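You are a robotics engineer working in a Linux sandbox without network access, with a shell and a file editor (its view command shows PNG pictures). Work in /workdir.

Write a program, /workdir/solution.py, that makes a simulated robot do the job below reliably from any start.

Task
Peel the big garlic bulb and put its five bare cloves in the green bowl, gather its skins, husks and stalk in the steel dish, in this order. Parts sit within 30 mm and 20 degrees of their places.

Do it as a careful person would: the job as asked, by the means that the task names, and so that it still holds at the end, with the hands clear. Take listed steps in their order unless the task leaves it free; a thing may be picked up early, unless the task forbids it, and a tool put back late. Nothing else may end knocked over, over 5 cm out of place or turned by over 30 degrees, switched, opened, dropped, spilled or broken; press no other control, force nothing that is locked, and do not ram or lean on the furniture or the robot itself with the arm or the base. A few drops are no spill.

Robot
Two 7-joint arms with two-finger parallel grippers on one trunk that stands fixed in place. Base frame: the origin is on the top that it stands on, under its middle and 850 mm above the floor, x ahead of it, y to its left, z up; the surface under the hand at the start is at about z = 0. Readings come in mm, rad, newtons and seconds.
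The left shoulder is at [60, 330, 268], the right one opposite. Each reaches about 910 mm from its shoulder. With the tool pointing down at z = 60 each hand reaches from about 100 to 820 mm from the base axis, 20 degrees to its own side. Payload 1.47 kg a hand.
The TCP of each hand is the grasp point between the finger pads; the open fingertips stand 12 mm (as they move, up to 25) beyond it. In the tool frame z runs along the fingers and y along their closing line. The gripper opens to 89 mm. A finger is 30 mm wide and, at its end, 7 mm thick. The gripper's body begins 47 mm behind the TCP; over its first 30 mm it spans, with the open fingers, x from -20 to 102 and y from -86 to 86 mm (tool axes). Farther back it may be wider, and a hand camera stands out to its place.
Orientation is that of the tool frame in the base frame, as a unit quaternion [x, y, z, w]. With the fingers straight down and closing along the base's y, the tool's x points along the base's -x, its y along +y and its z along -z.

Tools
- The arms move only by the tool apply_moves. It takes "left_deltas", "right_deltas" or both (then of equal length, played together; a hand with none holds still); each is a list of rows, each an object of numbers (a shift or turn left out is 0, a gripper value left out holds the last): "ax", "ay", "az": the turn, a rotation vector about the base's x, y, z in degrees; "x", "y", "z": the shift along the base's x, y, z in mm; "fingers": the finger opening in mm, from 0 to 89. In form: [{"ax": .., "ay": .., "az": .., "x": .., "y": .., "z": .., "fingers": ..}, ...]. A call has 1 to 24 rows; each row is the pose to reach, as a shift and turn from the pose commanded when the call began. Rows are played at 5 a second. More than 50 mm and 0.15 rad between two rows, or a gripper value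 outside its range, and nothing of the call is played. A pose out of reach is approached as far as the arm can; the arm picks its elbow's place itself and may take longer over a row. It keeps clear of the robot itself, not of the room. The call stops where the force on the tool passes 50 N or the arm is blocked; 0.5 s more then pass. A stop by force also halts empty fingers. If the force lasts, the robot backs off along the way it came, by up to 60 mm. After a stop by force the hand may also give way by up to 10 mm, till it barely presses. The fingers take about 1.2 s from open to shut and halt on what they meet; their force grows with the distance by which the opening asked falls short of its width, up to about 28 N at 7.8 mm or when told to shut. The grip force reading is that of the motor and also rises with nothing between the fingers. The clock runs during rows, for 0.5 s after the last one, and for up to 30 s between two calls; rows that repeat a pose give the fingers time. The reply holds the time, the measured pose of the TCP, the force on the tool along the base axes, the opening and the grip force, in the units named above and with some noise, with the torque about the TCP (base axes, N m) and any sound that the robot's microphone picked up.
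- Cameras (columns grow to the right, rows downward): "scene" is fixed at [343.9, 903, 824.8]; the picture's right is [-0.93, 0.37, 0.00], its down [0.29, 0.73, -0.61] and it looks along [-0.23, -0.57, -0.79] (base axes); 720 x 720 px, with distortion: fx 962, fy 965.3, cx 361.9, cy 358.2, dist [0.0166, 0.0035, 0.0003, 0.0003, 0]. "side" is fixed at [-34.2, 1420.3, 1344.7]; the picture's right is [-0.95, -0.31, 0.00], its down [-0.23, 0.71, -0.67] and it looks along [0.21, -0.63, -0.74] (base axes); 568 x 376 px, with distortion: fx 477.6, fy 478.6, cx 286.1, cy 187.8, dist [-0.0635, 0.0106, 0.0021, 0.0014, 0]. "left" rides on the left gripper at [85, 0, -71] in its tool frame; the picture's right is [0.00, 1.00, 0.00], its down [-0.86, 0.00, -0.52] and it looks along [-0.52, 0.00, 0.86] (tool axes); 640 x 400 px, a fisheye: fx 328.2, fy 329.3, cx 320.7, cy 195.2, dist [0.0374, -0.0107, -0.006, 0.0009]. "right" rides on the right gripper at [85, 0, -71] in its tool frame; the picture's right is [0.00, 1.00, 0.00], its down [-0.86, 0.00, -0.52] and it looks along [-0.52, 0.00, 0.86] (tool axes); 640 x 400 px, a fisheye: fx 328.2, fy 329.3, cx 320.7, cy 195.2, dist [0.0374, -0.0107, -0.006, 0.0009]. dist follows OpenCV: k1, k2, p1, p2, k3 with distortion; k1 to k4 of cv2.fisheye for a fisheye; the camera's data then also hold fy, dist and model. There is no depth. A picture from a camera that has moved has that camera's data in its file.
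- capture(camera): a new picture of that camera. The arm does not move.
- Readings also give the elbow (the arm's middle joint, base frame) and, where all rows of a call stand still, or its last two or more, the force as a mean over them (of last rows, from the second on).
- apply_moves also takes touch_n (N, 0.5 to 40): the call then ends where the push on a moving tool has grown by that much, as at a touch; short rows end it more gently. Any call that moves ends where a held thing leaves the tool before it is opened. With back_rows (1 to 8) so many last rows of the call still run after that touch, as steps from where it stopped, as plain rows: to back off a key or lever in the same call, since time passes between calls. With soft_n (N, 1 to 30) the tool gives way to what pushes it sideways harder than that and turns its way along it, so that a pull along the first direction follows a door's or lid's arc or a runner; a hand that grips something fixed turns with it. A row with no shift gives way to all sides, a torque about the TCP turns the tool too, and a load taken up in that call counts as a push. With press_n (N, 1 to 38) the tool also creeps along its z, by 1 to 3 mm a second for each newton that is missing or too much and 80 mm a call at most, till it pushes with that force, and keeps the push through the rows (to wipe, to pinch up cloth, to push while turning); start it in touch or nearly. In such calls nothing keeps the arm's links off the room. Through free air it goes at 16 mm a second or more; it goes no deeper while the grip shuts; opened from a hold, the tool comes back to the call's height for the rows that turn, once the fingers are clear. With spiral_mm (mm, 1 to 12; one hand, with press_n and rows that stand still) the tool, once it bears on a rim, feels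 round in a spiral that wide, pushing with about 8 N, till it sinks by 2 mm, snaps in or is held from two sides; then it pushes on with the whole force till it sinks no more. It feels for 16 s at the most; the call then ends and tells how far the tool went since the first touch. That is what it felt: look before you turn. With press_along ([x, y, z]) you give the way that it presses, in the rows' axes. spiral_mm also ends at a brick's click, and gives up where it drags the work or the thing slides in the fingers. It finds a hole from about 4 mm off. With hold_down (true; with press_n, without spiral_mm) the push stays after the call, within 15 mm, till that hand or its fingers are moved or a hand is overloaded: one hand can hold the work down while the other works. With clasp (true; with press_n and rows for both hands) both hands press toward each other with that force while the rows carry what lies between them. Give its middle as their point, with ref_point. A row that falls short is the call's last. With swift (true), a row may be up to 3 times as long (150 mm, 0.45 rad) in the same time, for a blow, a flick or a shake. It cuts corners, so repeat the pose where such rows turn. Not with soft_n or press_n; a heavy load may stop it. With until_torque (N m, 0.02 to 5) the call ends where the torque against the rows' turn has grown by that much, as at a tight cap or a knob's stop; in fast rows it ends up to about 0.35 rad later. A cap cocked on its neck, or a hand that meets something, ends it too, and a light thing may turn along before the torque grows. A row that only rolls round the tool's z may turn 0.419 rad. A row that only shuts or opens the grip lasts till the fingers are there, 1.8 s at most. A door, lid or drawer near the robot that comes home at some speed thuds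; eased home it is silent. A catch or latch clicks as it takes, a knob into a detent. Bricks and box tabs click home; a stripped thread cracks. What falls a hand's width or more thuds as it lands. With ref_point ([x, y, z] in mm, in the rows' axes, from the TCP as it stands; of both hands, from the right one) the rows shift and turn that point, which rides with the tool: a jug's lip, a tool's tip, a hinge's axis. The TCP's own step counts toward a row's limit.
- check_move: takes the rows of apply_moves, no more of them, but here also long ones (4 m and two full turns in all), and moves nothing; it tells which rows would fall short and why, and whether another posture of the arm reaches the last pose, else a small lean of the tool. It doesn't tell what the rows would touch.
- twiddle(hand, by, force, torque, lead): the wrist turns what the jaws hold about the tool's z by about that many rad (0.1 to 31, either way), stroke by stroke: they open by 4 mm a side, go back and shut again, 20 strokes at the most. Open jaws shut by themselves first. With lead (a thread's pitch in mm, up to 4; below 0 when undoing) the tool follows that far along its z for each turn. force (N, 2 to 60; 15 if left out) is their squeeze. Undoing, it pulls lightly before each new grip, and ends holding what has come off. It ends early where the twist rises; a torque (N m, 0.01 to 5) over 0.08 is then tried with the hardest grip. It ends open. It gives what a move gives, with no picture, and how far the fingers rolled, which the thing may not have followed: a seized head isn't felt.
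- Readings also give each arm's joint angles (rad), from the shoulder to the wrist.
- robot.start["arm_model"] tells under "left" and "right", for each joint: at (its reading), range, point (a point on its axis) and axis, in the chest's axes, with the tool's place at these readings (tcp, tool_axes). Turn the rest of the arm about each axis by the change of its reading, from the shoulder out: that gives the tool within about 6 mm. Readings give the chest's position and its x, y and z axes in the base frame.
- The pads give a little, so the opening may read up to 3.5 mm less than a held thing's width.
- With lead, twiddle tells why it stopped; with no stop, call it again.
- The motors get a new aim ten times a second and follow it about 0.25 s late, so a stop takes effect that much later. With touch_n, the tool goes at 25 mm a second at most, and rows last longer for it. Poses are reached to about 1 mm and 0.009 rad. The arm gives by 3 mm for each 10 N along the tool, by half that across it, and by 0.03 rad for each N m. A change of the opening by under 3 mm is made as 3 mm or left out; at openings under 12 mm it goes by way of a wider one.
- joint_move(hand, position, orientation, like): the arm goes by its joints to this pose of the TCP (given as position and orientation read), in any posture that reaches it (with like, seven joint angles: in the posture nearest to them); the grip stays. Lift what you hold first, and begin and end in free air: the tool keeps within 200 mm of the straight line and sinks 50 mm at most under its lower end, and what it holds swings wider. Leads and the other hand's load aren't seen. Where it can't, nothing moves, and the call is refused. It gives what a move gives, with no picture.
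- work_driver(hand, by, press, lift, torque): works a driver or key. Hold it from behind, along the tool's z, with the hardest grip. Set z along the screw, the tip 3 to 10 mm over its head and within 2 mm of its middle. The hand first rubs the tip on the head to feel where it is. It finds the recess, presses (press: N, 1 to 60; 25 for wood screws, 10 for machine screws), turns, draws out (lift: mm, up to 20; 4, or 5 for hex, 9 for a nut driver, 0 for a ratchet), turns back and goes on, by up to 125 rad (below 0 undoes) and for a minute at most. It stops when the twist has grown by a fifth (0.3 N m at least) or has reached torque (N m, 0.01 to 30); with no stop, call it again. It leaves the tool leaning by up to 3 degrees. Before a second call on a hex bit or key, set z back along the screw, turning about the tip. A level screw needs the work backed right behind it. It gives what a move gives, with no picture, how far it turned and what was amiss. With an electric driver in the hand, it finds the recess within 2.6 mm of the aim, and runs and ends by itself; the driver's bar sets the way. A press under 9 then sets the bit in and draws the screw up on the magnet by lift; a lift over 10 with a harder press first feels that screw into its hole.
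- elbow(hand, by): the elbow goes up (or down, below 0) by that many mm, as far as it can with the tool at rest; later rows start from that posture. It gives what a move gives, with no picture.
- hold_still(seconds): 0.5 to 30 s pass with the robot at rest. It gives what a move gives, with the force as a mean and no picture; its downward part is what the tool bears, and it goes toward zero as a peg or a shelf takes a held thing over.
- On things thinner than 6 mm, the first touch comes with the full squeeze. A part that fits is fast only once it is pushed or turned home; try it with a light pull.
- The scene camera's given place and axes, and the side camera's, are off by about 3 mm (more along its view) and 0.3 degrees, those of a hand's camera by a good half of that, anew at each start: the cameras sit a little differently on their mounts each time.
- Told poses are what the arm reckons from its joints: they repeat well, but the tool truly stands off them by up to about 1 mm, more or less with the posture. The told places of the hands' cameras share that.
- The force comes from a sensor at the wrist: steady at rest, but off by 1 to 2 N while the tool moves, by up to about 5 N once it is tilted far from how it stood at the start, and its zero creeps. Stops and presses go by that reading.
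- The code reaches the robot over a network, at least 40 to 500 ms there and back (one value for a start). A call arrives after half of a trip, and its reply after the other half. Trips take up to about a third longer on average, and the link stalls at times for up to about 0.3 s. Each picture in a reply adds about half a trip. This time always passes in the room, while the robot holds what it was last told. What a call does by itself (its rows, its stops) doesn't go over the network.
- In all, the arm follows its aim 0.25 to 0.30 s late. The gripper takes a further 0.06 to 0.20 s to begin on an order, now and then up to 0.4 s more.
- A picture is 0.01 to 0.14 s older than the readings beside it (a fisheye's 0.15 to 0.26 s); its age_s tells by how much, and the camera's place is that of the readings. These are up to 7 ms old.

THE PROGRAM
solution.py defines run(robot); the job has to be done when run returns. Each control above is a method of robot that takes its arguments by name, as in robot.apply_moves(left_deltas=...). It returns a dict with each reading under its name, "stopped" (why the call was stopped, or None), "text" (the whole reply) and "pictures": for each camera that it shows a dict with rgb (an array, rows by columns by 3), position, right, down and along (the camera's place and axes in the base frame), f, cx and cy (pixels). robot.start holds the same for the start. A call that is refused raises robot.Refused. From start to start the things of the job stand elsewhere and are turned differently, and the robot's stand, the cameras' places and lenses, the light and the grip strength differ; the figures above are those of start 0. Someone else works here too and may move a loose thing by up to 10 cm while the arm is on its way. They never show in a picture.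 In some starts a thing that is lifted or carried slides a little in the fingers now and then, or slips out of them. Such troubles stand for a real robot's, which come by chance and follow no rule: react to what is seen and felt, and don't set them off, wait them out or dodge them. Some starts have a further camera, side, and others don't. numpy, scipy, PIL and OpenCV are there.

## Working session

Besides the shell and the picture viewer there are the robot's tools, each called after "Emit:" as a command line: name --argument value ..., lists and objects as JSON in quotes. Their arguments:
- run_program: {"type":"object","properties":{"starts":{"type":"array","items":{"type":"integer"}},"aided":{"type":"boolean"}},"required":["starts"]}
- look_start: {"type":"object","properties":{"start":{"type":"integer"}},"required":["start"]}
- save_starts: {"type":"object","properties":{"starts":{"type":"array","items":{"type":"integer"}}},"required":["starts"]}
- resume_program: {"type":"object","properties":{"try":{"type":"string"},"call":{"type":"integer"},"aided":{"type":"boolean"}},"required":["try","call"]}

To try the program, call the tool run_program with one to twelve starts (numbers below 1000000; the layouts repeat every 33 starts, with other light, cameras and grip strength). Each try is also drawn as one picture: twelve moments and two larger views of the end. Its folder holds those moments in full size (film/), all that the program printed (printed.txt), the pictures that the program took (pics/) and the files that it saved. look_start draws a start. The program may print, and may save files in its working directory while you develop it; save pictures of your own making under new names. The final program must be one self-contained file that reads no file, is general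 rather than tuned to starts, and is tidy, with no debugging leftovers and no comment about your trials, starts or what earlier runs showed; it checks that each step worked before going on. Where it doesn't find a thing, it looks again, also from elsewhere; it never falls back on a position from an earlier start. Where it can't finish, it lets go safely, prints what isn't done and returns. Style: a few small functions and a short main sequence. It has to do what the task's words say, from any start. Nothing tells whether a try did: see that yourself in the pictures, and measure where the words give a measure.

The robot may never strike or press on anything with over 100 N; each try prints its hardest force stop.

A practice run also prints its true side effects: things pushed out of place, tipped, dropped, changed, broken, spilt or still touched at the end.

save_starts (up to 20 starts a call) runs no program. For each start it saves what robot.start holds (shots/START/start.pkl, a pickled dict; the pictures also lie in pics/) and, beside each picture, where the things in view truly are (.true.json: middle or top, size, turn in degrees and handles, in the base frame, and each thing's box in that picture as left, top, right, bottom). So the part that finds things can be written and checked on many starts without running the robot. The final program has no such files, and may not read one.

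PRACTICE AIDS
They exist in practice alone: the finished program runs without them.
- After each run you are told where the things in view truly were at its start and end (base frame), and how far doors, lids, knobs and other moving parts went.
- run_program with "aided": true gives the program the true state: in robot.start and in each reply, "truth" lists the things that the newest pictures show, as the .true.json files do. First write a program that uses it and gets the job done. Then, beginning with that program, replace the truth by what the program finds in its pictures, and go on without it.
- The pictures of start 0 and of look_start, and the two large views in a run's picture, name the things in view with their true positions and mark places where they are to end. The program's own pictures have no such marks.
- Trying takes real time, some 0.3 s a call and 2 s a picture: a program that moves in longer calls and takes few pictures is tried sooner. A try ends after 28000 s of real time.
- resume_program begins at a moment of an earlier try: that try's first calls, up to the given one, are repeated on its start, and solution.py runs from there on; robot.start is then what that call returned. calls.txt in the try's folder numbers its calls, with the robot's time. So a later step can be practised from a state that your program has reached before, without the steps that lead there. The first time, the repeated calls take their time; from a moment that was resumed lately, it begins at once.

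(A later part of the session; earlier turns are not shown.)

```bash
cd /workdir; cat src/g_main.py
```

```text
# ---------------------------------------------------------------- gathering

DISH_SPOTS = [(-45, 0, 0), (45, 0, 0), (0, -35, 0), (0, 35, 0), (-50, 35, 0), (50, -35, 0), (50, 35, 0), (-10, -10, 0)]


def choose_grasp(counter, arm, piece, failed):
    """The opening and the pose to grip a lying piece from above: where it is narrowest, the fingertips just over
    what it lies on, closing along a direction that hasn't failed, and with nothing else between the fingers.
    In a tight place the pads' edges will do."""
    def swept(opening, goal):
        return carry(goal, np.vstack([hand_points(opening), hand_points(18)]))

    def misses(side):
        return sum(abs(wrap(arm.bearing(piece.place) + side + 90 - angle, 180)) < 20 for angle in failed)

    def grasp(side):
        closing = arm.bearing(piece.place) + side + 90
        spread = (piece.points - piece.place) @ heading(closing)
        opening = min(np.ptp(spread) + 20, 89)
        goal = arm.over(piece.place + heading(closing) * (spread.min() + spread.max()) / 2, side)
        hand = swept(opening, goal)
        on_board = (apart(hand[hand[:, 2] < BOARD_HEIGHT, None], counter.wood) < 5).any()
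        lift = 1.5 + BOARD_HEIGHT * (on_board or counter.outside("bowl", piece.place) < 0) - hand[:, 2].min()
        return lift / 4 + spread.std(), opening, pose(lift * Z) @ goal

    sides = range(-150, 151, 15)
    fresh = [side for side in sides if misses(side) == min(map(misses, sides))]
    grasps = sorted(map(grasp, fresh), key=lambda grasp: grasp[0])[:14 if piece.kind == "clove" else 8]
    choices = ((opening, goal @ pose(offset * X)) for offset in (0, 7, -7) for _, opening, goal in grasps)
    return counter.clearest(((swept(*choice), choice) for choice in choices), piece)


def pick_up(arm, opening, goal):
    arm.grip(opening)
    arm.travel(pose(35 * Z) @ goal)
    landed = arm.line(goal, step=5, touch_n=3) or arm.aim[2, 3] < goal[2, 3] + 10 and arm.shift(2 * Z, rest=1)
    DEV['t'] = 'pick %s %s open %.0f clear %.0f z %.1f' % (DEV['kind'], arm.name, opening, DEV['gap'], arm.measured()[2, 3])  #DEV
    if landed and arm.grip(0) and arm.shift(20 * Z, step=8, rest=1) and arm.holds():
        log(DEV['t'], 'gap', arm.gap())  #DEV
        arm.shift(40 * Z)
        return True
    log(DEV['t'], 'FAILED gap', arm.gap(), heard())  #DEV
    arm.grip(opening)
    arm.shift(40 * Z)
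    return False


def release(arm, goal):
    """Let the held piece down to that pose and go up again. Returns where it left the fingers, or None if it clings."""
    arm.travel(pose(35 * Z) @ goal)
    if arm.holds():
        arm.line(goal, step=5, touch_n=2)
    place = arm.read("position") if arm.holds() else arm.lost_at
    log('   put', arm.holds(), DEV['gap'], arm.measured()[:3, 3], arm.readings['clock'])  #DEV
    arm.grip(arm.gap() + 14)
    arm.shift(60 * Z)
    return None if arm.grip(0) else place


def put_in(counter, arm, kind):
    """Release the held piece in its vessel, just above what is already there."""
    vessel = VESSELS[kind]
    counter.locate(arm, vessel)
    number = sum(counter.gathered[other] for other in VESSELS if VESSELS[other] == vessel)
    spot = np.array(DISH_SPOTS[number % len(DISH_SPOTS)]) if vessel == "dish" else 12 * heading(144 * number)
    points = np.vstack([hand_points(arm.gap() + 14), block((-RADII[kind] - 12, -10, 0), (RADII[kind] + 12, 10, 22))])
    goals = (arm.over(carry(counter.poses[vessel], share * spot + 45 * Z), side)
             for share in (1, 0.6, 0) for side in (0, 30, -30, 60, -60, 90, -90, 130, -130))
    return release(arm, counter.clearest((carry(goal, points), goal) for goal in goals))


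def put_down(counter, arm, kind):
    """Release the held piece on a free spot of the counter that the other arm reaches."""
    spots = counter.spots(kind, arm, arm.read("position"),
                          lambda spot: all(hand.distance(spot) < FAR - 40 for hand in counter.arms))
    goals = (arm.over(spot + 4 * Z, side) for spot in spots for side in (0, 90, -90))
    return release(arm, counter.clearest((carry(goal, hand_points(arm.gap() + 14)), goal) for goal in goals))


def pluck(counter, arm):
    """Take a piece that clings to a finger with the other hand, which reaches in between the fingers.
    Returns the hand that has it now."""
    other = counter.other(arm)
    offered = pose(counter.meeting_place() + 20 * Z) @ turn(-45 * arm.side * X) @ downward(0 * Z, 90 * arm.side)
    across = pose(carry(offered, 8 * Z)) @ turn(-45 * other.side * X) @ downward(12 * Z, 0)
    arm.grip(max(arm.gap(), 26) + 20)
    arm.travel(offered)
    other.grip(56)
    other.travel(across @ pose(-70 * Z))
    other.line(across, step=8, rest=1, touch_n=4)
    DEV['tag'] = 'pluck'; arm.look(); other.look()  #DEV
    other.grip(0)
    for back in (35, 50, 70):
        arm.line(offered @ pose(-back * Z), step=4)
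    other.travel(across @ pose(-70 * Z))
    empty, full = (other, arm) if arm.grip(0) else (arm, other)
    log('   pluck', arm.gap(), other.gap(), heard())  #DEV
    empty.park()
    return full


def deliver(counter, arm, kind, alone):
    """Take the held piece to its vessel. It goes to a free spot first if the other arm has to do that, or if it
    may not be alone in the fingers. Returns where it left them."""
    for _ in range(5):
        if not arm.holds():
            return arm.lost_at
        direct = alone and arm.distance(counter.place(VESSELS[kind])) < FAR
        place = (put_in if direct else put_down)(counter, arm, kind)
        if place is not None:
            return place
        arm = pluck(counter, arm)
    raise GiveUp(f"a {kind} clings to a finger")


def fetch(counter, wanted):
    """Pick a piece up from the counter and deliver it."""
    kind, arm = wanted.kind, counter.free_arm(wanted.place, counter.place(VESSELS[wanted.kind]))
    piece = counter.look_for(arm, wanted)
    if piece is None:
        return
    DEV['kind'] = kind  #DEV
    opening, goal = choose_grasp(counter, arm, piece, wanted.failed)
    counter.loose = [other for other in counter.loose if other is not piece]
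    strangers = [other.points for other in counter.loose if VESSELS[other.kind] != VESSELS[kind]]
    alone = all(apart(points[:, None], piece.points).min() > 8 for points in strangers)
    log('   crowded') if not alone else 0  #DEV
    if pick_up(arm, opening, goal):
        counter.note(kind, deliver(counter, arm, kind, alone))
    else:
        counter.loose.append(piece._replace(failed=(*wanted.failed, azimuth(goal[:3, 1]))))


def gather(counter, kinds):
    """Fetch all pieces of these kinds, till a survey shows none left; comb the counter for any that may be astray."""
    def lying():
        return [piece for piece in counter.loose if piece.kind in kinds and not counter.home(piece.kind, piece.place)
                and len(piece.failed) < (12 if counter.missing(piece.kind) else 0 if counter.remote(piece) else 2)]

    def rank(piece):
        return counter.remote(piece), piece.kind != "clove", len(piece.failed), kinds.index(piece.kind)

    for _ in range(6):
        for _ in range(25):
            if lying():
                fetch(counter, min(lying(), key=rank))
        counter.take_stock()
        if not lying() and (counter.unsure or any(map(counter.missing, kinds))):
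            counter.comb(max(reversed(kinds), key=counter.missing), lying)
        if not lying():
            return


def let_go(counter, arm):
    """Set down whatever the hand holds, and get it out of the way."""
    with suppress(GiveUp):
        if arm.holds():
            spot = counter.spots("bulb", arm, arm.read("position"))[0]
            arm.travel(arm.over(spot + 120 * Z))
            arm.line(arm.over(spot + 3 * Z), step=5, touch_n=2)
            arm.grip(arm.gap() + 20)
        arm.park()


def run(robot):
    readings = dict(robot.start)
    counter = Counter([Arm(robot, name, readings) for name in ("left", "right")])
    try:
        about = counter.strays(counter.search("bulb", "bowl", "dish"), WHOLE)
        counter.foreign = [piece for piece in about if apart(piece.place, counter.place("bulb")) > 60]
        log('foreign', [(p.kind, np.round(p.place[:2]).tolist()) for p in counter.foreign])  #DEV
        bulb = take_bulb(counter)
        bulb.regrip(103)
        bulb.calibrate()
        strip(bulb, "skin", pull_off)
        strip(bulb, "husk", pull_off)
        bulb.regrip(82)
        bulb.sight(0, PINCHES["skin"])
        strip(bulb, "clove", press_off)
        lay_stalk(bulb)
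        gather(counter, ["clove"])
        gather(counter, ["clove", "skin", "husk", "stalk"])
        log('DONE', readings['clock'], 'elbow', DEV['elbow'])  #DEV
    except GiveUp as reason:
        log('GIVEUP', reason, readings['clock'])  #DEV
        print(f"Not done: {reason}.")
        for arm in sorted(counter.arms, key=Arm.holds):
            let_go(counter, arm)
    for kind in filter(counter.missing, COUNTS):
        print(f"Not known to be in the {VESSELS[kind]}: {counter.missing(kind)} {kind}(s).")
```

```bash
cd /workdir; cat dev/fl.sh; dev/fl.sh 125_start9930 220 | head -150
```

```text
#!/bin/bash
# short log of full runs: only what is unusual
for d in runs/$1*; do echo == $d; grep -v "fit\|^regrip\|^search\|^bulb\|^foreign \[\]" $d/log.txt | sed -e 's/  */ /g' -e 's/ -\?0\.[0-6]\( -\?0\.[0-6]\)\{7\}/ free/' | grep -v "^ put True [12][0-9]\|^ lay.* [12][0-9][.0-9]* True\|^pick.*clear [12][0-9] z 2[5-7].. gap\|^ look [0-9]* \([a-z]*\) \[[^]]*\] \1 \[[^]]*\] \[[^]]*\] ( *\1 [0-9]*)$\|free.* True up s. h. c.$\|^inspect.*\[\]$\|^clove.*gap [12][0-9] .*pop <pop> [0-9.]*$" | sed -e 's/CLAMP g[0-9.]* \[[^]]*\]/CL/' -e 's/ up s. h. c.//' -e 's/\.0\b//g' | cut -c1-${2:-170}; done
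== runs/125_start9930
foreign [('clove', [416, 586]), ('clove', [446, 644])]
skin 0 | g18.8<pop> v-0.9 -0.4 0 0.8<snap> f0 B o AGAIN
skin 0 | g18.8 v0.7 0.2 0.4 0.5 1.8 f0.2 B o<pop> AGAIN <snap>
skin 0 | g18.8<pop> v-0.6 -0.2 -0.4 0.3 0.4 2<snap> f0.2 B<pop><pop> o AGAIN
skin 180 | g0 v0.1 False
husk 162 | g0<pop> v0.1 False
husk 90 | g0<pop> v-0.2 False
husk 18 | g0<pop> v0.2 False
husk 306 | g8.7<pop> v0.5 0.1 0.2 0.4 0.8 f0.2 B o CL o<snap> AGAIN
husk 234 | g0<pop> v-0.1 False
inspect husk [(162, 0.8), (90, 0.93), (18, 0.9), (306, 0.04), (234, 0)] [162, 90, 18]
husk 162 | g0<thud> v-0.3 False
 STOP right 417.5 stopped in row 1 (right hand): the held thing left the tool; the commanded pose is now the
husk 90 | g0<thud> v-0 False
husk 18 | g0<thud> v0.3 False
inspect husk [(162, 0.56), (90, 0.02), (18, 0), (306, 0), (234, 0)] [162]
 STOP right 471.2 stopped in row 3 (right hand): the held thing left the tool; the commanded pose is now the
husk 162 | g0 v-0.5 False
inspect husk [(162, 0.45), (90, 0.12), (18, 0), (306, 0), (234, 0)] [162]
 STOP right 511.9 stopped in row 3 (right hand): the held thing left the tool; the commanded pose is now the
husk 162 | g0 v-1.1 False
inspect husk [(162, 0.39), (90, 0.14), (18, 0), (306, 0), (234, 0)] [162]
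 STOP right 551.2 stopped in row 1 (right hand): the held thing left the tool; the commanded pose is now the
husk 162 | g0 v0.4 False
inspect husk [(162, 0.27), (90, 0.33), (18, 0), (306, 0), (234, 0)] [90]
GIVEUP a husk doesn't come off 579
```

```bash
cd /workdir; cat runs/125_start9930/log.txt | cut -c1-260 | head -90; cat src/dev.py
```

```text
search {'bulb': [210.0, -92.0], 'bowl': [194.0, 134.0], 'dish': [302.0, -308.0]}
foreign [('clove', [416.0, 586.0]), ('clove', [446.0, 644.0])]
bulb [208.4, -93.4] 81.0 true ([209.0, -94.0, 52.0], 84.0)
regrip 73.6 [350.8, 119.9, -8.0] 20.0
   fit [0.7, 0.6, 0.2, -0.2, -0.1, 1.4, 1.4, -1.4, 0.9, -0.2, 1.0, 3.0, -0.8, -0.2, 0.0] 0.35
   fit [-1.3, -0.6, -0.6, -0.6, -0.0, 2.3] 0.29
skin 0  | g18.8<pop> v-0.9 -0.4 0.0 0.8<snap> f0.0 B o AGAIN  up s2 h5 c0
   fit [-0.1, 0.1, 0.3, -0.1, -0.3, 0.0] 0.29
skin 0  | g18.8 v0.7 0.2 0.4 0.5 1.8 f0.2 B o<pop> AGAIN <snap> up s2 h5 c0
   fit [0.6, 0.4, -0.9, -0.0, 0.8, -0.3] 0.28
skin 0  | g18.8<pop> v-0.6 -0.2 -0.4 0.3 0.4 2.0<snap> f0.2 B<pop><pop> o AGAIN  up s2 h5 c0
   fit [1.4, 0.2, 0.2, 0.3, 0.0, 1.3] 0.26
skin 0  | g18.4 v0.1 0.0 0.0 0.2 -0.1 0.1 -0.1 0.0 -0.0 True  up s1 h5 c3
   lay skin [400.0, -480.0] 14.79 True 49.6 200.8
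   fit [-0.1, 0.3, 0.7, 1.5, -1.0, -5.7] 0.18
skin 180  | g0.0 v0.1 False  up s0 h5 c4
   fit [-0.3, -0.8, 0.8, -1.7, 2.2, 4.7] 0.25
inspect skin [(0, 0.96), (180, 0.83)] []
   fit [-0.8, 0.8, 3.2, 0.3, 0.7, 0.3] 0.2
husk 162  | g0.0<pop> v0.1 False  up s0 h5 c4
   fit [1.4, 2.1, -0.8, -2.6, 1.5, 1.4] 0.19
husk 90  | g0.0<pop> v-0.2 False  up s0 h5 c4
   fit [0.3, -1.6, 3.0, -0.0, 2.4, 0.1] 0.19
husk 18  | g0.0<pop> v0.2 False  up s0 h5 c3
   fit [-0.5, -0.0, -0.7, 1.4, -0.2, 0.3] 0.14
husk 306  | g8.7<pop> v0.5 0.1 0.2 0.4 0.8 f0.2 B o CLAMP g30.4 [ 0.2 -1.  -6.2]  o<snap> AGAIN  up s0 h5 c4
   fit [-0.7, -1.5, 1.0, -0.3, 3.9, 3.2] 0.15
husk 306  | g8.7<pop> v0.7 -0.3 -0.3 -0.1 0.3 0.3 0.5 0.6 0.3 cream 0.00 purple 0.77 True  up s0 h5 c4
   lay husk [400.0, -160.0] 20.0 True 25.8 345.1
   fit [-0.3, 0.4, -4.5, 1.5, -4.7, 2.2] 0.17
husk 234  | g0.0<pop> v-0.1 False  up s0 h4 c3
   fit [1.4, -0.4, -0.9, -0.2, -3.8, 3.1] 0.25
inspect husk [(162, 0.8), (90, 0.93), (18, 0.9), (306, 0.04), (234, 0.0)] [162, 90, 18]
   fit [-1.1, 0.8, 2.2, -0.1, 3.0, -1.7] 0.22
husk 162  | g0.0<thud> v-0.3 False  up s0 h3 c5
   fit [0.9, 1.0, 0.6, -2.5, 1.2, -0.9] 0.22
  STOP right 417.5 stopped in row 1 (right hand): the held thing left the tool; the commanded pose is now the
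husk 90  | g0.0<thud> v-0.0 False  up s0 h3 c4
   fit [-0.6, -0.8, -1.9, -0.3, -1.5, -0.2] 0.23
husk 18  | g0.0<thud> v0.3 False  up s0 h2 c5
   fit [-0.2, 0.0, -1.4, 0.6, -0.3, 5.1] 0.36
inspect husk [(162, 0.56), (90, 0.02), (18, 0.0), (306, 0.0), (234, 0.0)] [162]
   fit [0.1, -0.3, 0.9, 2.6, -0.2, -1.2] 0.23
  STOP right 471.2 stopped in row 3 (right hand): the held thing left the tool; the commanded pose is now the
husk 162  | g0.0 v-0.5 False  up s0 h1 c5
   fit [0.0, 0.3, -0.7, -2.6, 0.4, 4.3] 0.39
inspect husk [(162, 0.45), (90, 0.12), (18, 0.0), (306, 0.0), (234, 0.0)] [162]
   fit [-0.1, -0.3, 0.4, 2.2, -0.5, -1.2] 0.23
  STOP right 511.9 stopped in row 3 (right hand): the held thing left the tool; the commanded pose is now the
husk 162  | g0.0 v-1.1 False  up s0 h1 c5
   fit [0.1, -0.3, -0.6, -2.0, 0.2, 2.6] 0.42
inspect husk [(162, 0.39), (90, 0.14), (18, 0.0), (306, 0.0), (234, 0.0)] [162]
   fit [0.3, 0.0, 0.6, 2.3, -0.2, -0.5] 0.23
  STOP right 551.2 stopped in row 1 (right hand): the held thing left the tool; the commanded pose is now the
husk 162  | g0.0 v0.4 False  up s0 h1 c5
   fit [-0.2, -0.1, -0.1, -2.4, 0.5, 3.8] 0.39
inspect husk [(162, 0.27), (90, 0.33), (18, 0.0), (306, 0.0), (234, 0.0)] [90]
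GIVEUP a husk doesn't come off 579.0


# dev helpers
import os, pickle
DEV = dict(n=0, truth=[], f=None, snd='', tag='')
def log(*a):
    if DEV['f'] is None: DEV['f'] = open('log.txt', 'w')
    print(*[np.round(x, 1).tolist() if isinstance(x, np.ndarray) else round(float(x), 2) if isinstance(x, (float, np.floating)) else x for x in a], file=DEV['f'], flush=True)
def dev_reply(arm, r, goal):
    z = [(k, v) for k, v in r.items() if ('sound' in k or 'heard' in k) and v]
    if z: DEV['snd'] += '<%s>' % z[0][1]; DEV['key'] = z[0][0]
    if r['stopped'] and 'changed by as much' not in r['stopped']: log('  STOP', arm.name, r['clock'], r['stopped'][:90])
    e = np.linalg.norm(arm.measured()[:3, 3] - goal[:3, 3])
    if e > 6 and not r['stopped']: log('  SHORT', arm.name, r['clock'], e, goal[:3, 3], arm.read('joint angles'))
    q = arm.read('joint angles'); odd = abs(q[2]) > 0.9 or q[5] < 0.2 or abs(q[6]) > 3.02
    if odd and not DEV.get('odd' + arm.name): log('  ODD', arm.name, r['clock'], q, goal[:3, 3], goal[:3, 2])
    DEV['odd' + arm.name] = odd
    DEV['elbow'] = min(DEV.get('elbow', (99,)), (round(arm.read('elbow')[0]), np.round(goal[:3, 3]).tolist(), np.round(goal[:3, 2], 1).tolist()))
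def heard():
    s, DEV['snd'] = DEV['snd'], ''
    return s
def dev_look(arm, r):
    DEV['n'] += 1; DEV['truth'] = r.get('truth', [])
    os.makedirs('v', exist_ok=True)
    pickle.dump(dict(pic=r['pictures'][arm.name], truth=DEV['truth'], arm=arm.name, tag=DEV['tag'], extra=DEV.get('extra'), off=arm.camera_offset.copy(),
                     read={k: v for k, v in arm.readings.items() if k.startswith(('left_', 'right_', 'clock'))}), open('v/%03d.pkl' % DEV['n'], 'wb'))
def truth(name, T=None):
    return [t for t in (DEV['truth'] if T is None else T) if t['name'].endswith(name)]

def dev_found(name, found, last):
    t = truth({'bulb': 'big garlic stalk', 'bowl': 'bowl', 'dish': 'steel dish'}[name])
    if found is None or np.linalg.norm((found[:3, 3] - last)[:2]) > 10 or (t and np.linalg.norm(found[:2, 3] - t[0]['centre'][:2]) > 5):
        log('   locate', name, None if found is None else found[:2, 3], DEV['score'], 'last', last[:2], 'true', t and t[0]['centre'][:2])
def dev_bulb(T):
    t = truth('big garlic stalk')
    log('bulb', T[:2, 3], azimuth(T[:3, 0]), 'true', t and (t[0]['centre'], t[0]['yaw']))
def dev_pieces(wanted, seen):
    o = []
    for p in seen:
        T = [t for t in DEV['truth'] if 'garlic' in t['name'] and 'board' not in t['name']]
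        t = min(T, key=lambda t: np.linalg.norm(t['centre'][:2] - p.place[:2])) if T else None
        e = np.linalg.norm(t['centre'][:2] - p.place[:2]) if t else 0
        if np.linalg.norm(p.place - wanted.place) < 30 or (t and (e > 14 or not t['name'].endswith(p.kind))):
            o.append('%s %s %s%s' % (p.kind, np.round(p.place - wanted.place)[:2].astype(int).tolist(), DEV['feats'][tuple(p.place)][:3], '' if not t else ' (%s %.0f)' % (t['name'][-5:], e)))
    log('  look', DEV['n'], wanted.kind, np.round(wanted.place[:2]), '; '.join(o))


def dev_state(bulb):
    if not DEV['truth']: return ''
    inv = np.linalg.inv(pose(bulb.mismatch) @ bulb.holder.measured() @ bulb.hold); n = dict(skin=0, husk=0, clove=0)
    for k in n:
        n[k] = sum(t['centre'][2] > 50 and 'big' in t['name'] or t['centre'][2] > 50 and k == 'husk' for t in truth(k))
    return 'up s%(skin)d h%(husk)d c%(clove)d' % n
```

```bash
cd /workdir; cat src/a_base.py; cat dev/zo.py; cat dev/tl.py
```

```text
"""Peel a garlic bulb: bare cloves into the green bowl, then skins, husks and stalk into the steel dish.

One hand holds the bulb by its stalk and turns it, the other pulls the pieces off.
Lengths are in mm, angles in degrees, and a pose is a 4 x 4 matrix.
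"""
from collections import namedtuple
from contextlib import suppress
from itertools import product

import cv2
import numpy as np
from scipy import interpolate, ndimage, optimize, spatial
from scipy.spatial.transform import Rotation

X, Y, Z = np.eye(3)
NEAR, FAR = 275, 690    # the distances from its base between which an arm works upright
FRONT, HIGH = 375, 200  # a hand travels behind this x and above this z
COUNTER_TINT = np.array([-0.06, 0, -0.015])


class GiveUp(Exception):
    """The job cannot go on."""


# ---------------------------------------------------------------- geometry

def unit(v):
    return np.asarray(v, float) / np.linalg.norm(v)


def heading(angle):
    return np.array([np.cos(np.radians(angle)), np.sin(np.radians(angle)), 0.0])


def azimuth(v):
    return np.degrees(np.arctan2(v[1], v[0]))


def wrap(angle, period=360):
    return (angle + period / 2) % period - period / 2


def pose(position=(0, 0, 0), rotation=np.eye(3)):
    out = np.eye(4)
    out[:3, :3], out[:3, 3] = rotation, position
    return out


def turn(vector, about=(0, 0, 0)):
    """The turn by a rotation vector about a point."""
    rotation = Rotation.from_rotvec(vector, degrees=True).as_matrix()
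    return pose(about - rotation @ about, rotation)


def turn_vector(rotation):
    return Rotation.from_matrix(rotation[:3, :3]).as_rotvec(degrees=True)


def carry(frame, points):
    return np.asarray(points, float) @ frame[:3, :3].T + frame[:3, 3]


def downward(position, camera_side):
    """The tool pointing down, with its camera toward that azimuth."""
    x = heading(camera_side)
    return pose(position, np.column_stack([x, np.cross(x, Z), -Z]))


def upright(frame):
    """That pose of the tool, turned the shortest way to point down."""
    lean = np.cross(frame[:3, 2], -Z) + 1e-9
    return turn(np.degrees(np.arccos(np.clip(-frame[2, 2], -1, 1))) * unit(lean), frame[:3, 3]) @ frame


def aloft(frame):
    return pose([min(FRONT - frame[0, 3], 0), 0, max(HIGH - frame[2, 3], 0)]) @ frame


def tip_reach(opening):
    """How far the fingertips stand beyond the TCP."""
    return np.sqrt(55 ** 2 - (opening / 2 - 9) ** 2) - 30


# ---------------------------------------------------------------- robot

class View:
    """A picture of a hand's fisheye camera, as logarithms, its colour cast taken out by the look of the counter."""

    def __init__(self, picture, arm):
        self.arm, self.opening = arm, arm.gap()
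        self.rgb = np.asarray(picture["rgb"])  #DEV
        self.axes = np.array([picture["right"], picture["down"], picture["along"]], float)
        self.origin = np.asarray(picture["position"], float) + arm.camera_offset @ self.axes
        self.focal = np.array([picture["f"], picture["fy"]])
        self.centre = np.array([picture["cx"], picture["cy"]])
        self.dist = np.r_[picture["dist"][::-1], 1]
        self.logs = np.log(cv2.GaussianBlur(np.float32(picture["rgb"]), (0, 0), 0.8) + 12)
        upper = self.logs[:200:4, ::4].reshape(-1, 3)
        dark = upper[upper.mean(1) <= np.median(upper.mean(1))]
        self.logs -= np.clip(np.median(dark - dark[:, 1:2], 0) - COUNTER_TINT, -0.08, 0.08).astype(np.float32)
        self.counter_level = np.median(self.logs[::4, ::4, 0])
        self.slopes = [cv2.Sobel(np.log(np.exp(self.logs) + 13), -1, dx, 1 - dx) / 8 for dx in (1, 0)]

    def project(self, points):
        local = (points - self.origin) @ self.axes.T
        flat, depth = local[..., :2], local[..., 2:]
        radius = np.linalg.norm(flat, axis=-1, keepdims=True) + 1e-9
        angle = np.minimum(np.arctan2(radius, depth), 1.3)
        return flat / radius * angle * np.polyval(self.dist, angle ** 2) * self.focal + self.centre

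    def colours(self, points):
        """The logarithms of the colours where the points show; NaN outside the picture and behind the fingers."""
        pixels = self.project(points).astype(np.float32)
        logs = cv2.remap(self.logs, pixels, None, cv2.INTER_LINEAR, borderValue=(np.nan,) * 4)
        aside, below = abs(pixels[..., 0] - self.centre[0]), pixels[..., 1] - self.centre[1]
        width = 25 + 0.4 * below + 1.5 * np.maximum(below - 140, 0)
        logs[(below > 33) & (aside > 1.2 * self.opening - 4) & (aside < 1.4 * self.opening + width)] = np.nan
        return logs


class Arm:
    """One arm with its gripper and hand camera."""

    def __init__(self, robot, name, readings):
        self.robot, self.name, self.readings = robot, name, readings
        self.model = {key: np.array(value) for key, value in readings["arm_model"][name].items()}
        self.chest = pose(readings["chest position"])
        self.base = carry(self.chest, self.model["point"][0]) * (X + Y)
        self.sense = np.sign(self.model["axis"][0, 2])
        self.side = np.sign(self.base[1])
        self.aim, self.parking = self.measured(), downward([260, 510 * self.side, 300], 0)
        self.camera_offset = np.zeros(3)
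        self.sounds, self.shut, self.lost_at = "", False, None

    def read(self, key):
        return np.asarray(self.readings[f"{self.name}_{key}"], float)

    def measured(self):
        return pose(self.read("position"), Rotation.from_quat(self.read("orientation")).as_matrix())

    def gap(self):
        return float(self.read("finger_gap"))

    def holds(self):
        return self.shut and self.gap() > 0.3

    def distance(self, point):
        return np.linalg.norm((point - self.base)[:2])

    def bearing(self, point):
        return azimuth(point - self.base)

    def reaches(self, goal):
        """Whether the wrist is well ahead of the trunk and the base, and near enough to get there from above."""
        wrist = carry(goal, -280 * Z)
        return wrist[0] > 130 and NEAR < self.distance(wrist) < FAR

    def over(self, point, camera_side=0):
        """Fingertips at the point, the camera that far round from outward. Near the base the tool leans in,
        which keeps the elbow from swinging out behind."""
        bearing = self.bearing(point)
        lean = 25 * (self.distance(point) < NEAR) * heading(bearing + 90)
        return turn(lean, point) @ downward(point + 25 * Z, bearing + camera_side)

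    def posture(self, goal):
        """The joint angles that give a pose with the elbow plainly up."""
        def miss(angles):
            frame = np.linalg.inv(goal) @ self.chest
            for change, axis, point in zip(np.degrees(angles - model["at"]), model["axis"], model["point"]):
                frame = frame @ turn(change * axis, point)
            frame = frame @ pose(model["tcp"], model["tool_axes"].T)
            return np.r_[frame[:3, 3], turn_vector(frame), 10 * angles[2]]

        model, bearing = self.model, self.bearing(carry(goal, -280 * Z))
        twist = np.clip(wrap(azimuth(upright(goal)[:3, 0]) - bearing), -170, 170)
        guess = np.radians([self.sense * bearing, -5, 0, 125, 0, 65, -self.sense * twist])
        return optimize.least_squares(miss, guess, bounds=model["range"].T, max_nfev=40).x

    def _done(self, reply, goal):
        self.readings.update(reply)
        self.sounds += str(reply.get("heard") or "")
        arrived = not reply["stopped"] and np.linalg.norm(self.read("position") - goal[:3, 3]) < 12
        dev_reply(self, reply, goal)  #DEV
        self.aim = goal if arrived else self.measured()
        if self.lost_at is None and (not self.holds() or "left the tool" in str(reply["stopped"])):
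            self.lost_at = self.read("position")
        return arrived

    def _play(self, shift, vector, count, rest, fingers=None, **options):
        rows = [dict(zip(("x", "y", "z", "ax", "ay", "az"), map(float, np.r_[shift, vector] * min(k / count, 1))))
                for k in range(1, count + rest + 1)]
        if fingers is not None:
            rows = [dict(row, fingers=float(fingers)) for row in rows]
        goal = pose(shift) @ turn(vector, self.aim[:3, 3]) @ self.aim
        return self._done(self.robot.apply_moves(**{f"{self.name}_deltas": rows}, **options), goal)

    def line(self, goal, step=35, rest=0, **options):
        """Go straight to a pose, so many mm a row. False if the move was stopped or fell short."""
        while rest or not np.allclose(goal, self.aim, atol=1e-3):
            shift, vector = goal[:3, 3] - self.aim[:3, 3], turn_vector(goal @ np.linalg.inv(self.aim))
            needed = int(max(np.linalg.norm(shift) / step, np.linalg.norm(vector) / 8)) + 1
            count = min(needed, 24 - rest)
            if not self._play(shift * count / needed, vector * count / needed, count, rest, **options):
                return False
            if count == needed:
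                break
        return True

    def shift(self, vector, **options):
        return self.line(pose(vector) @ self.aim, **options)

    def grip(self, opening):
        """Move the fingers to that opening, 0 to squeeze. Returns whether they hold something."""
        self.shut = opening == 0
        if self.shut:
            self.lost_at = None
        self._play(np.zeros(3), np.zeros(3), 1, 0, fingers=min(opening, 89))
        self.shut &= "force" not in str(self.readings["stopped"])
        return self.holds()

    def roll(self, angle):
        """Turn about the tool's z, the way round that the last joint allows, stopping short of its limit."""
        now = -self.sense * np.degrees(self.read("joint angles")[6])
        angle = now - np.clip(wrap(now - angle), -168, 168)
        if abs(angle) > 2:
            self._play(np.zeros(3), self.aim[:3, 2] * angle, int(abs(angle) / 18) + 1, 1)

    def _swing(self, goal):
        """Go by the joints into a plain elbow-up posture, in two halves if the arc would bow out too far."""
        ends = self.aim[:3, 3], goal[:3, 3]
        if np.allclose(goal, self.aim, atol=1e-3):
            return True
        bow = self.base + heading(np.mean([self.bearing(p) for p in ends])) * np.mean([self.distance(p) for p in ends])
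        if bow[0] > FRONT + 20:
            middle = np.array([FRONT - 30, bow[1], max(p[2] for p in ends)])
            return self._swing(downward(middle, self.bearing(middle))) and self._swing(goal)
        like = self.posture(goal)
        try:
            reply = self.robot.joint_move(hand=self.name, position=goal[:3, 3].tolist(), like=like.tolist(),
                                          orientation=Rotation.from_matrix(goal[:3, :3]).as_quat().tolist())
        except self.robot.Refused as error:  #DEV
            log("joint_move refused", self.name, goal[:3, 3], goal[:3, 2], self.aim[:3, 3], str(error)[:150])  #DEV
        #FINAL except self.robot.Refused:
            self.roll(self.sense * np.degrees(like - self.read("joint angles"))[6])
            return self.line(goal)
        return self._done(reply, goal)

    def travel(self, goal):
        """Go up into free air, across, and down to the goal; failing that, upright and by way of the parking place."""
        for stops in ([goal], [goal], [self.parking, goal]):
            if len(stops) > 1:
                self.line(upright(self.aim))
            if all(self.line(aloft(self.aim)) and self._swing(aloft(stop)) and self.line(stop) for stop in stops):
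                return
        raise GiveUp(f"the {self.name} arm's way is blocked")

    def park(self):
        self.travel(self.parking)

    def look(self):
        reply = self.robot.capture(camera=self.name)
        dev_look(self, reply)  #DEV
        return View(reply["pictures"][self.name], self)


# overlay of model outlines
exec(open('/workdir/dev/vw.py').read())
DEV={}
for n in 'b_bulb c_fit d_find'.split(): exec(open(f'/workdir/src/{n}.py').read())
run=glob.glob('/workdir/runs/'+sys.argv[1]+'*')[0]; half=42; px=400; ims=[]
for n in sys.argv[2].split(','):
    d=loadv(run+'/v/%03d.pkl'%int(n)); e=d['extra']; v=d['view']
    F=pose(e['mismatch']*(d['arm']!=e['holder']))@d[e['holder']]@e['hold']; p=carry(F,38*Z)
    im=zoom(v,p,half,px).copy(); im=np.uint8(255*(im/255.)**0.7)
    left=e['left']
    if len(sys.argv)>3: left=dict(left,husk=eval(sys.argv[3]))
    P=carry(F,bulb_points(left)); k,_=outline(v,P)
    z=unit(p-v.origin); x=unit(np.cross(v.axes[1],z)); y=np.cross(z,x); Q=P[k]-v.origin; Q=Q/(Q@z)[:,None]*np.linalg.norm(p-v.origin)
    for a,b in zip(Q@x,Q@y): cv2.circle(im,(int((a/half+1)*px/2),int((b/half+1)*px/2)),1,(0,255,0),-1)
    cv2.putText(im,n+' '+d['tag'],(4,16),0,0.5,(255,255,0),1); ims.append(im)
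sheet(ims,3)
# tl.py run a b : tags, clock and true places of garlic parts in the views a..b
exec(open('/workdir/dev/vw.py').read())
run=glob.glob('/workdir/runs/'+sys.argv[1]+'*')[0]
for n in range(int(sys.argv[2]),int(sys.argv[3])+1):
    d=pickle.load(open(run+'/v/%03d.pkl'%n,'rb'))
    print(n,d['arm'][0],d['tag'],d['read']['clock'],' '.join('%s%s'%(t['name'].split()[-1][0:2],np.round(t['centre']).astype(int).tolist()) for t in d['truth'] if 'garlic' in t['name'] and 'board' not in t['name'] and abs(t['centre'][1])<300).replace(', ',','))
```

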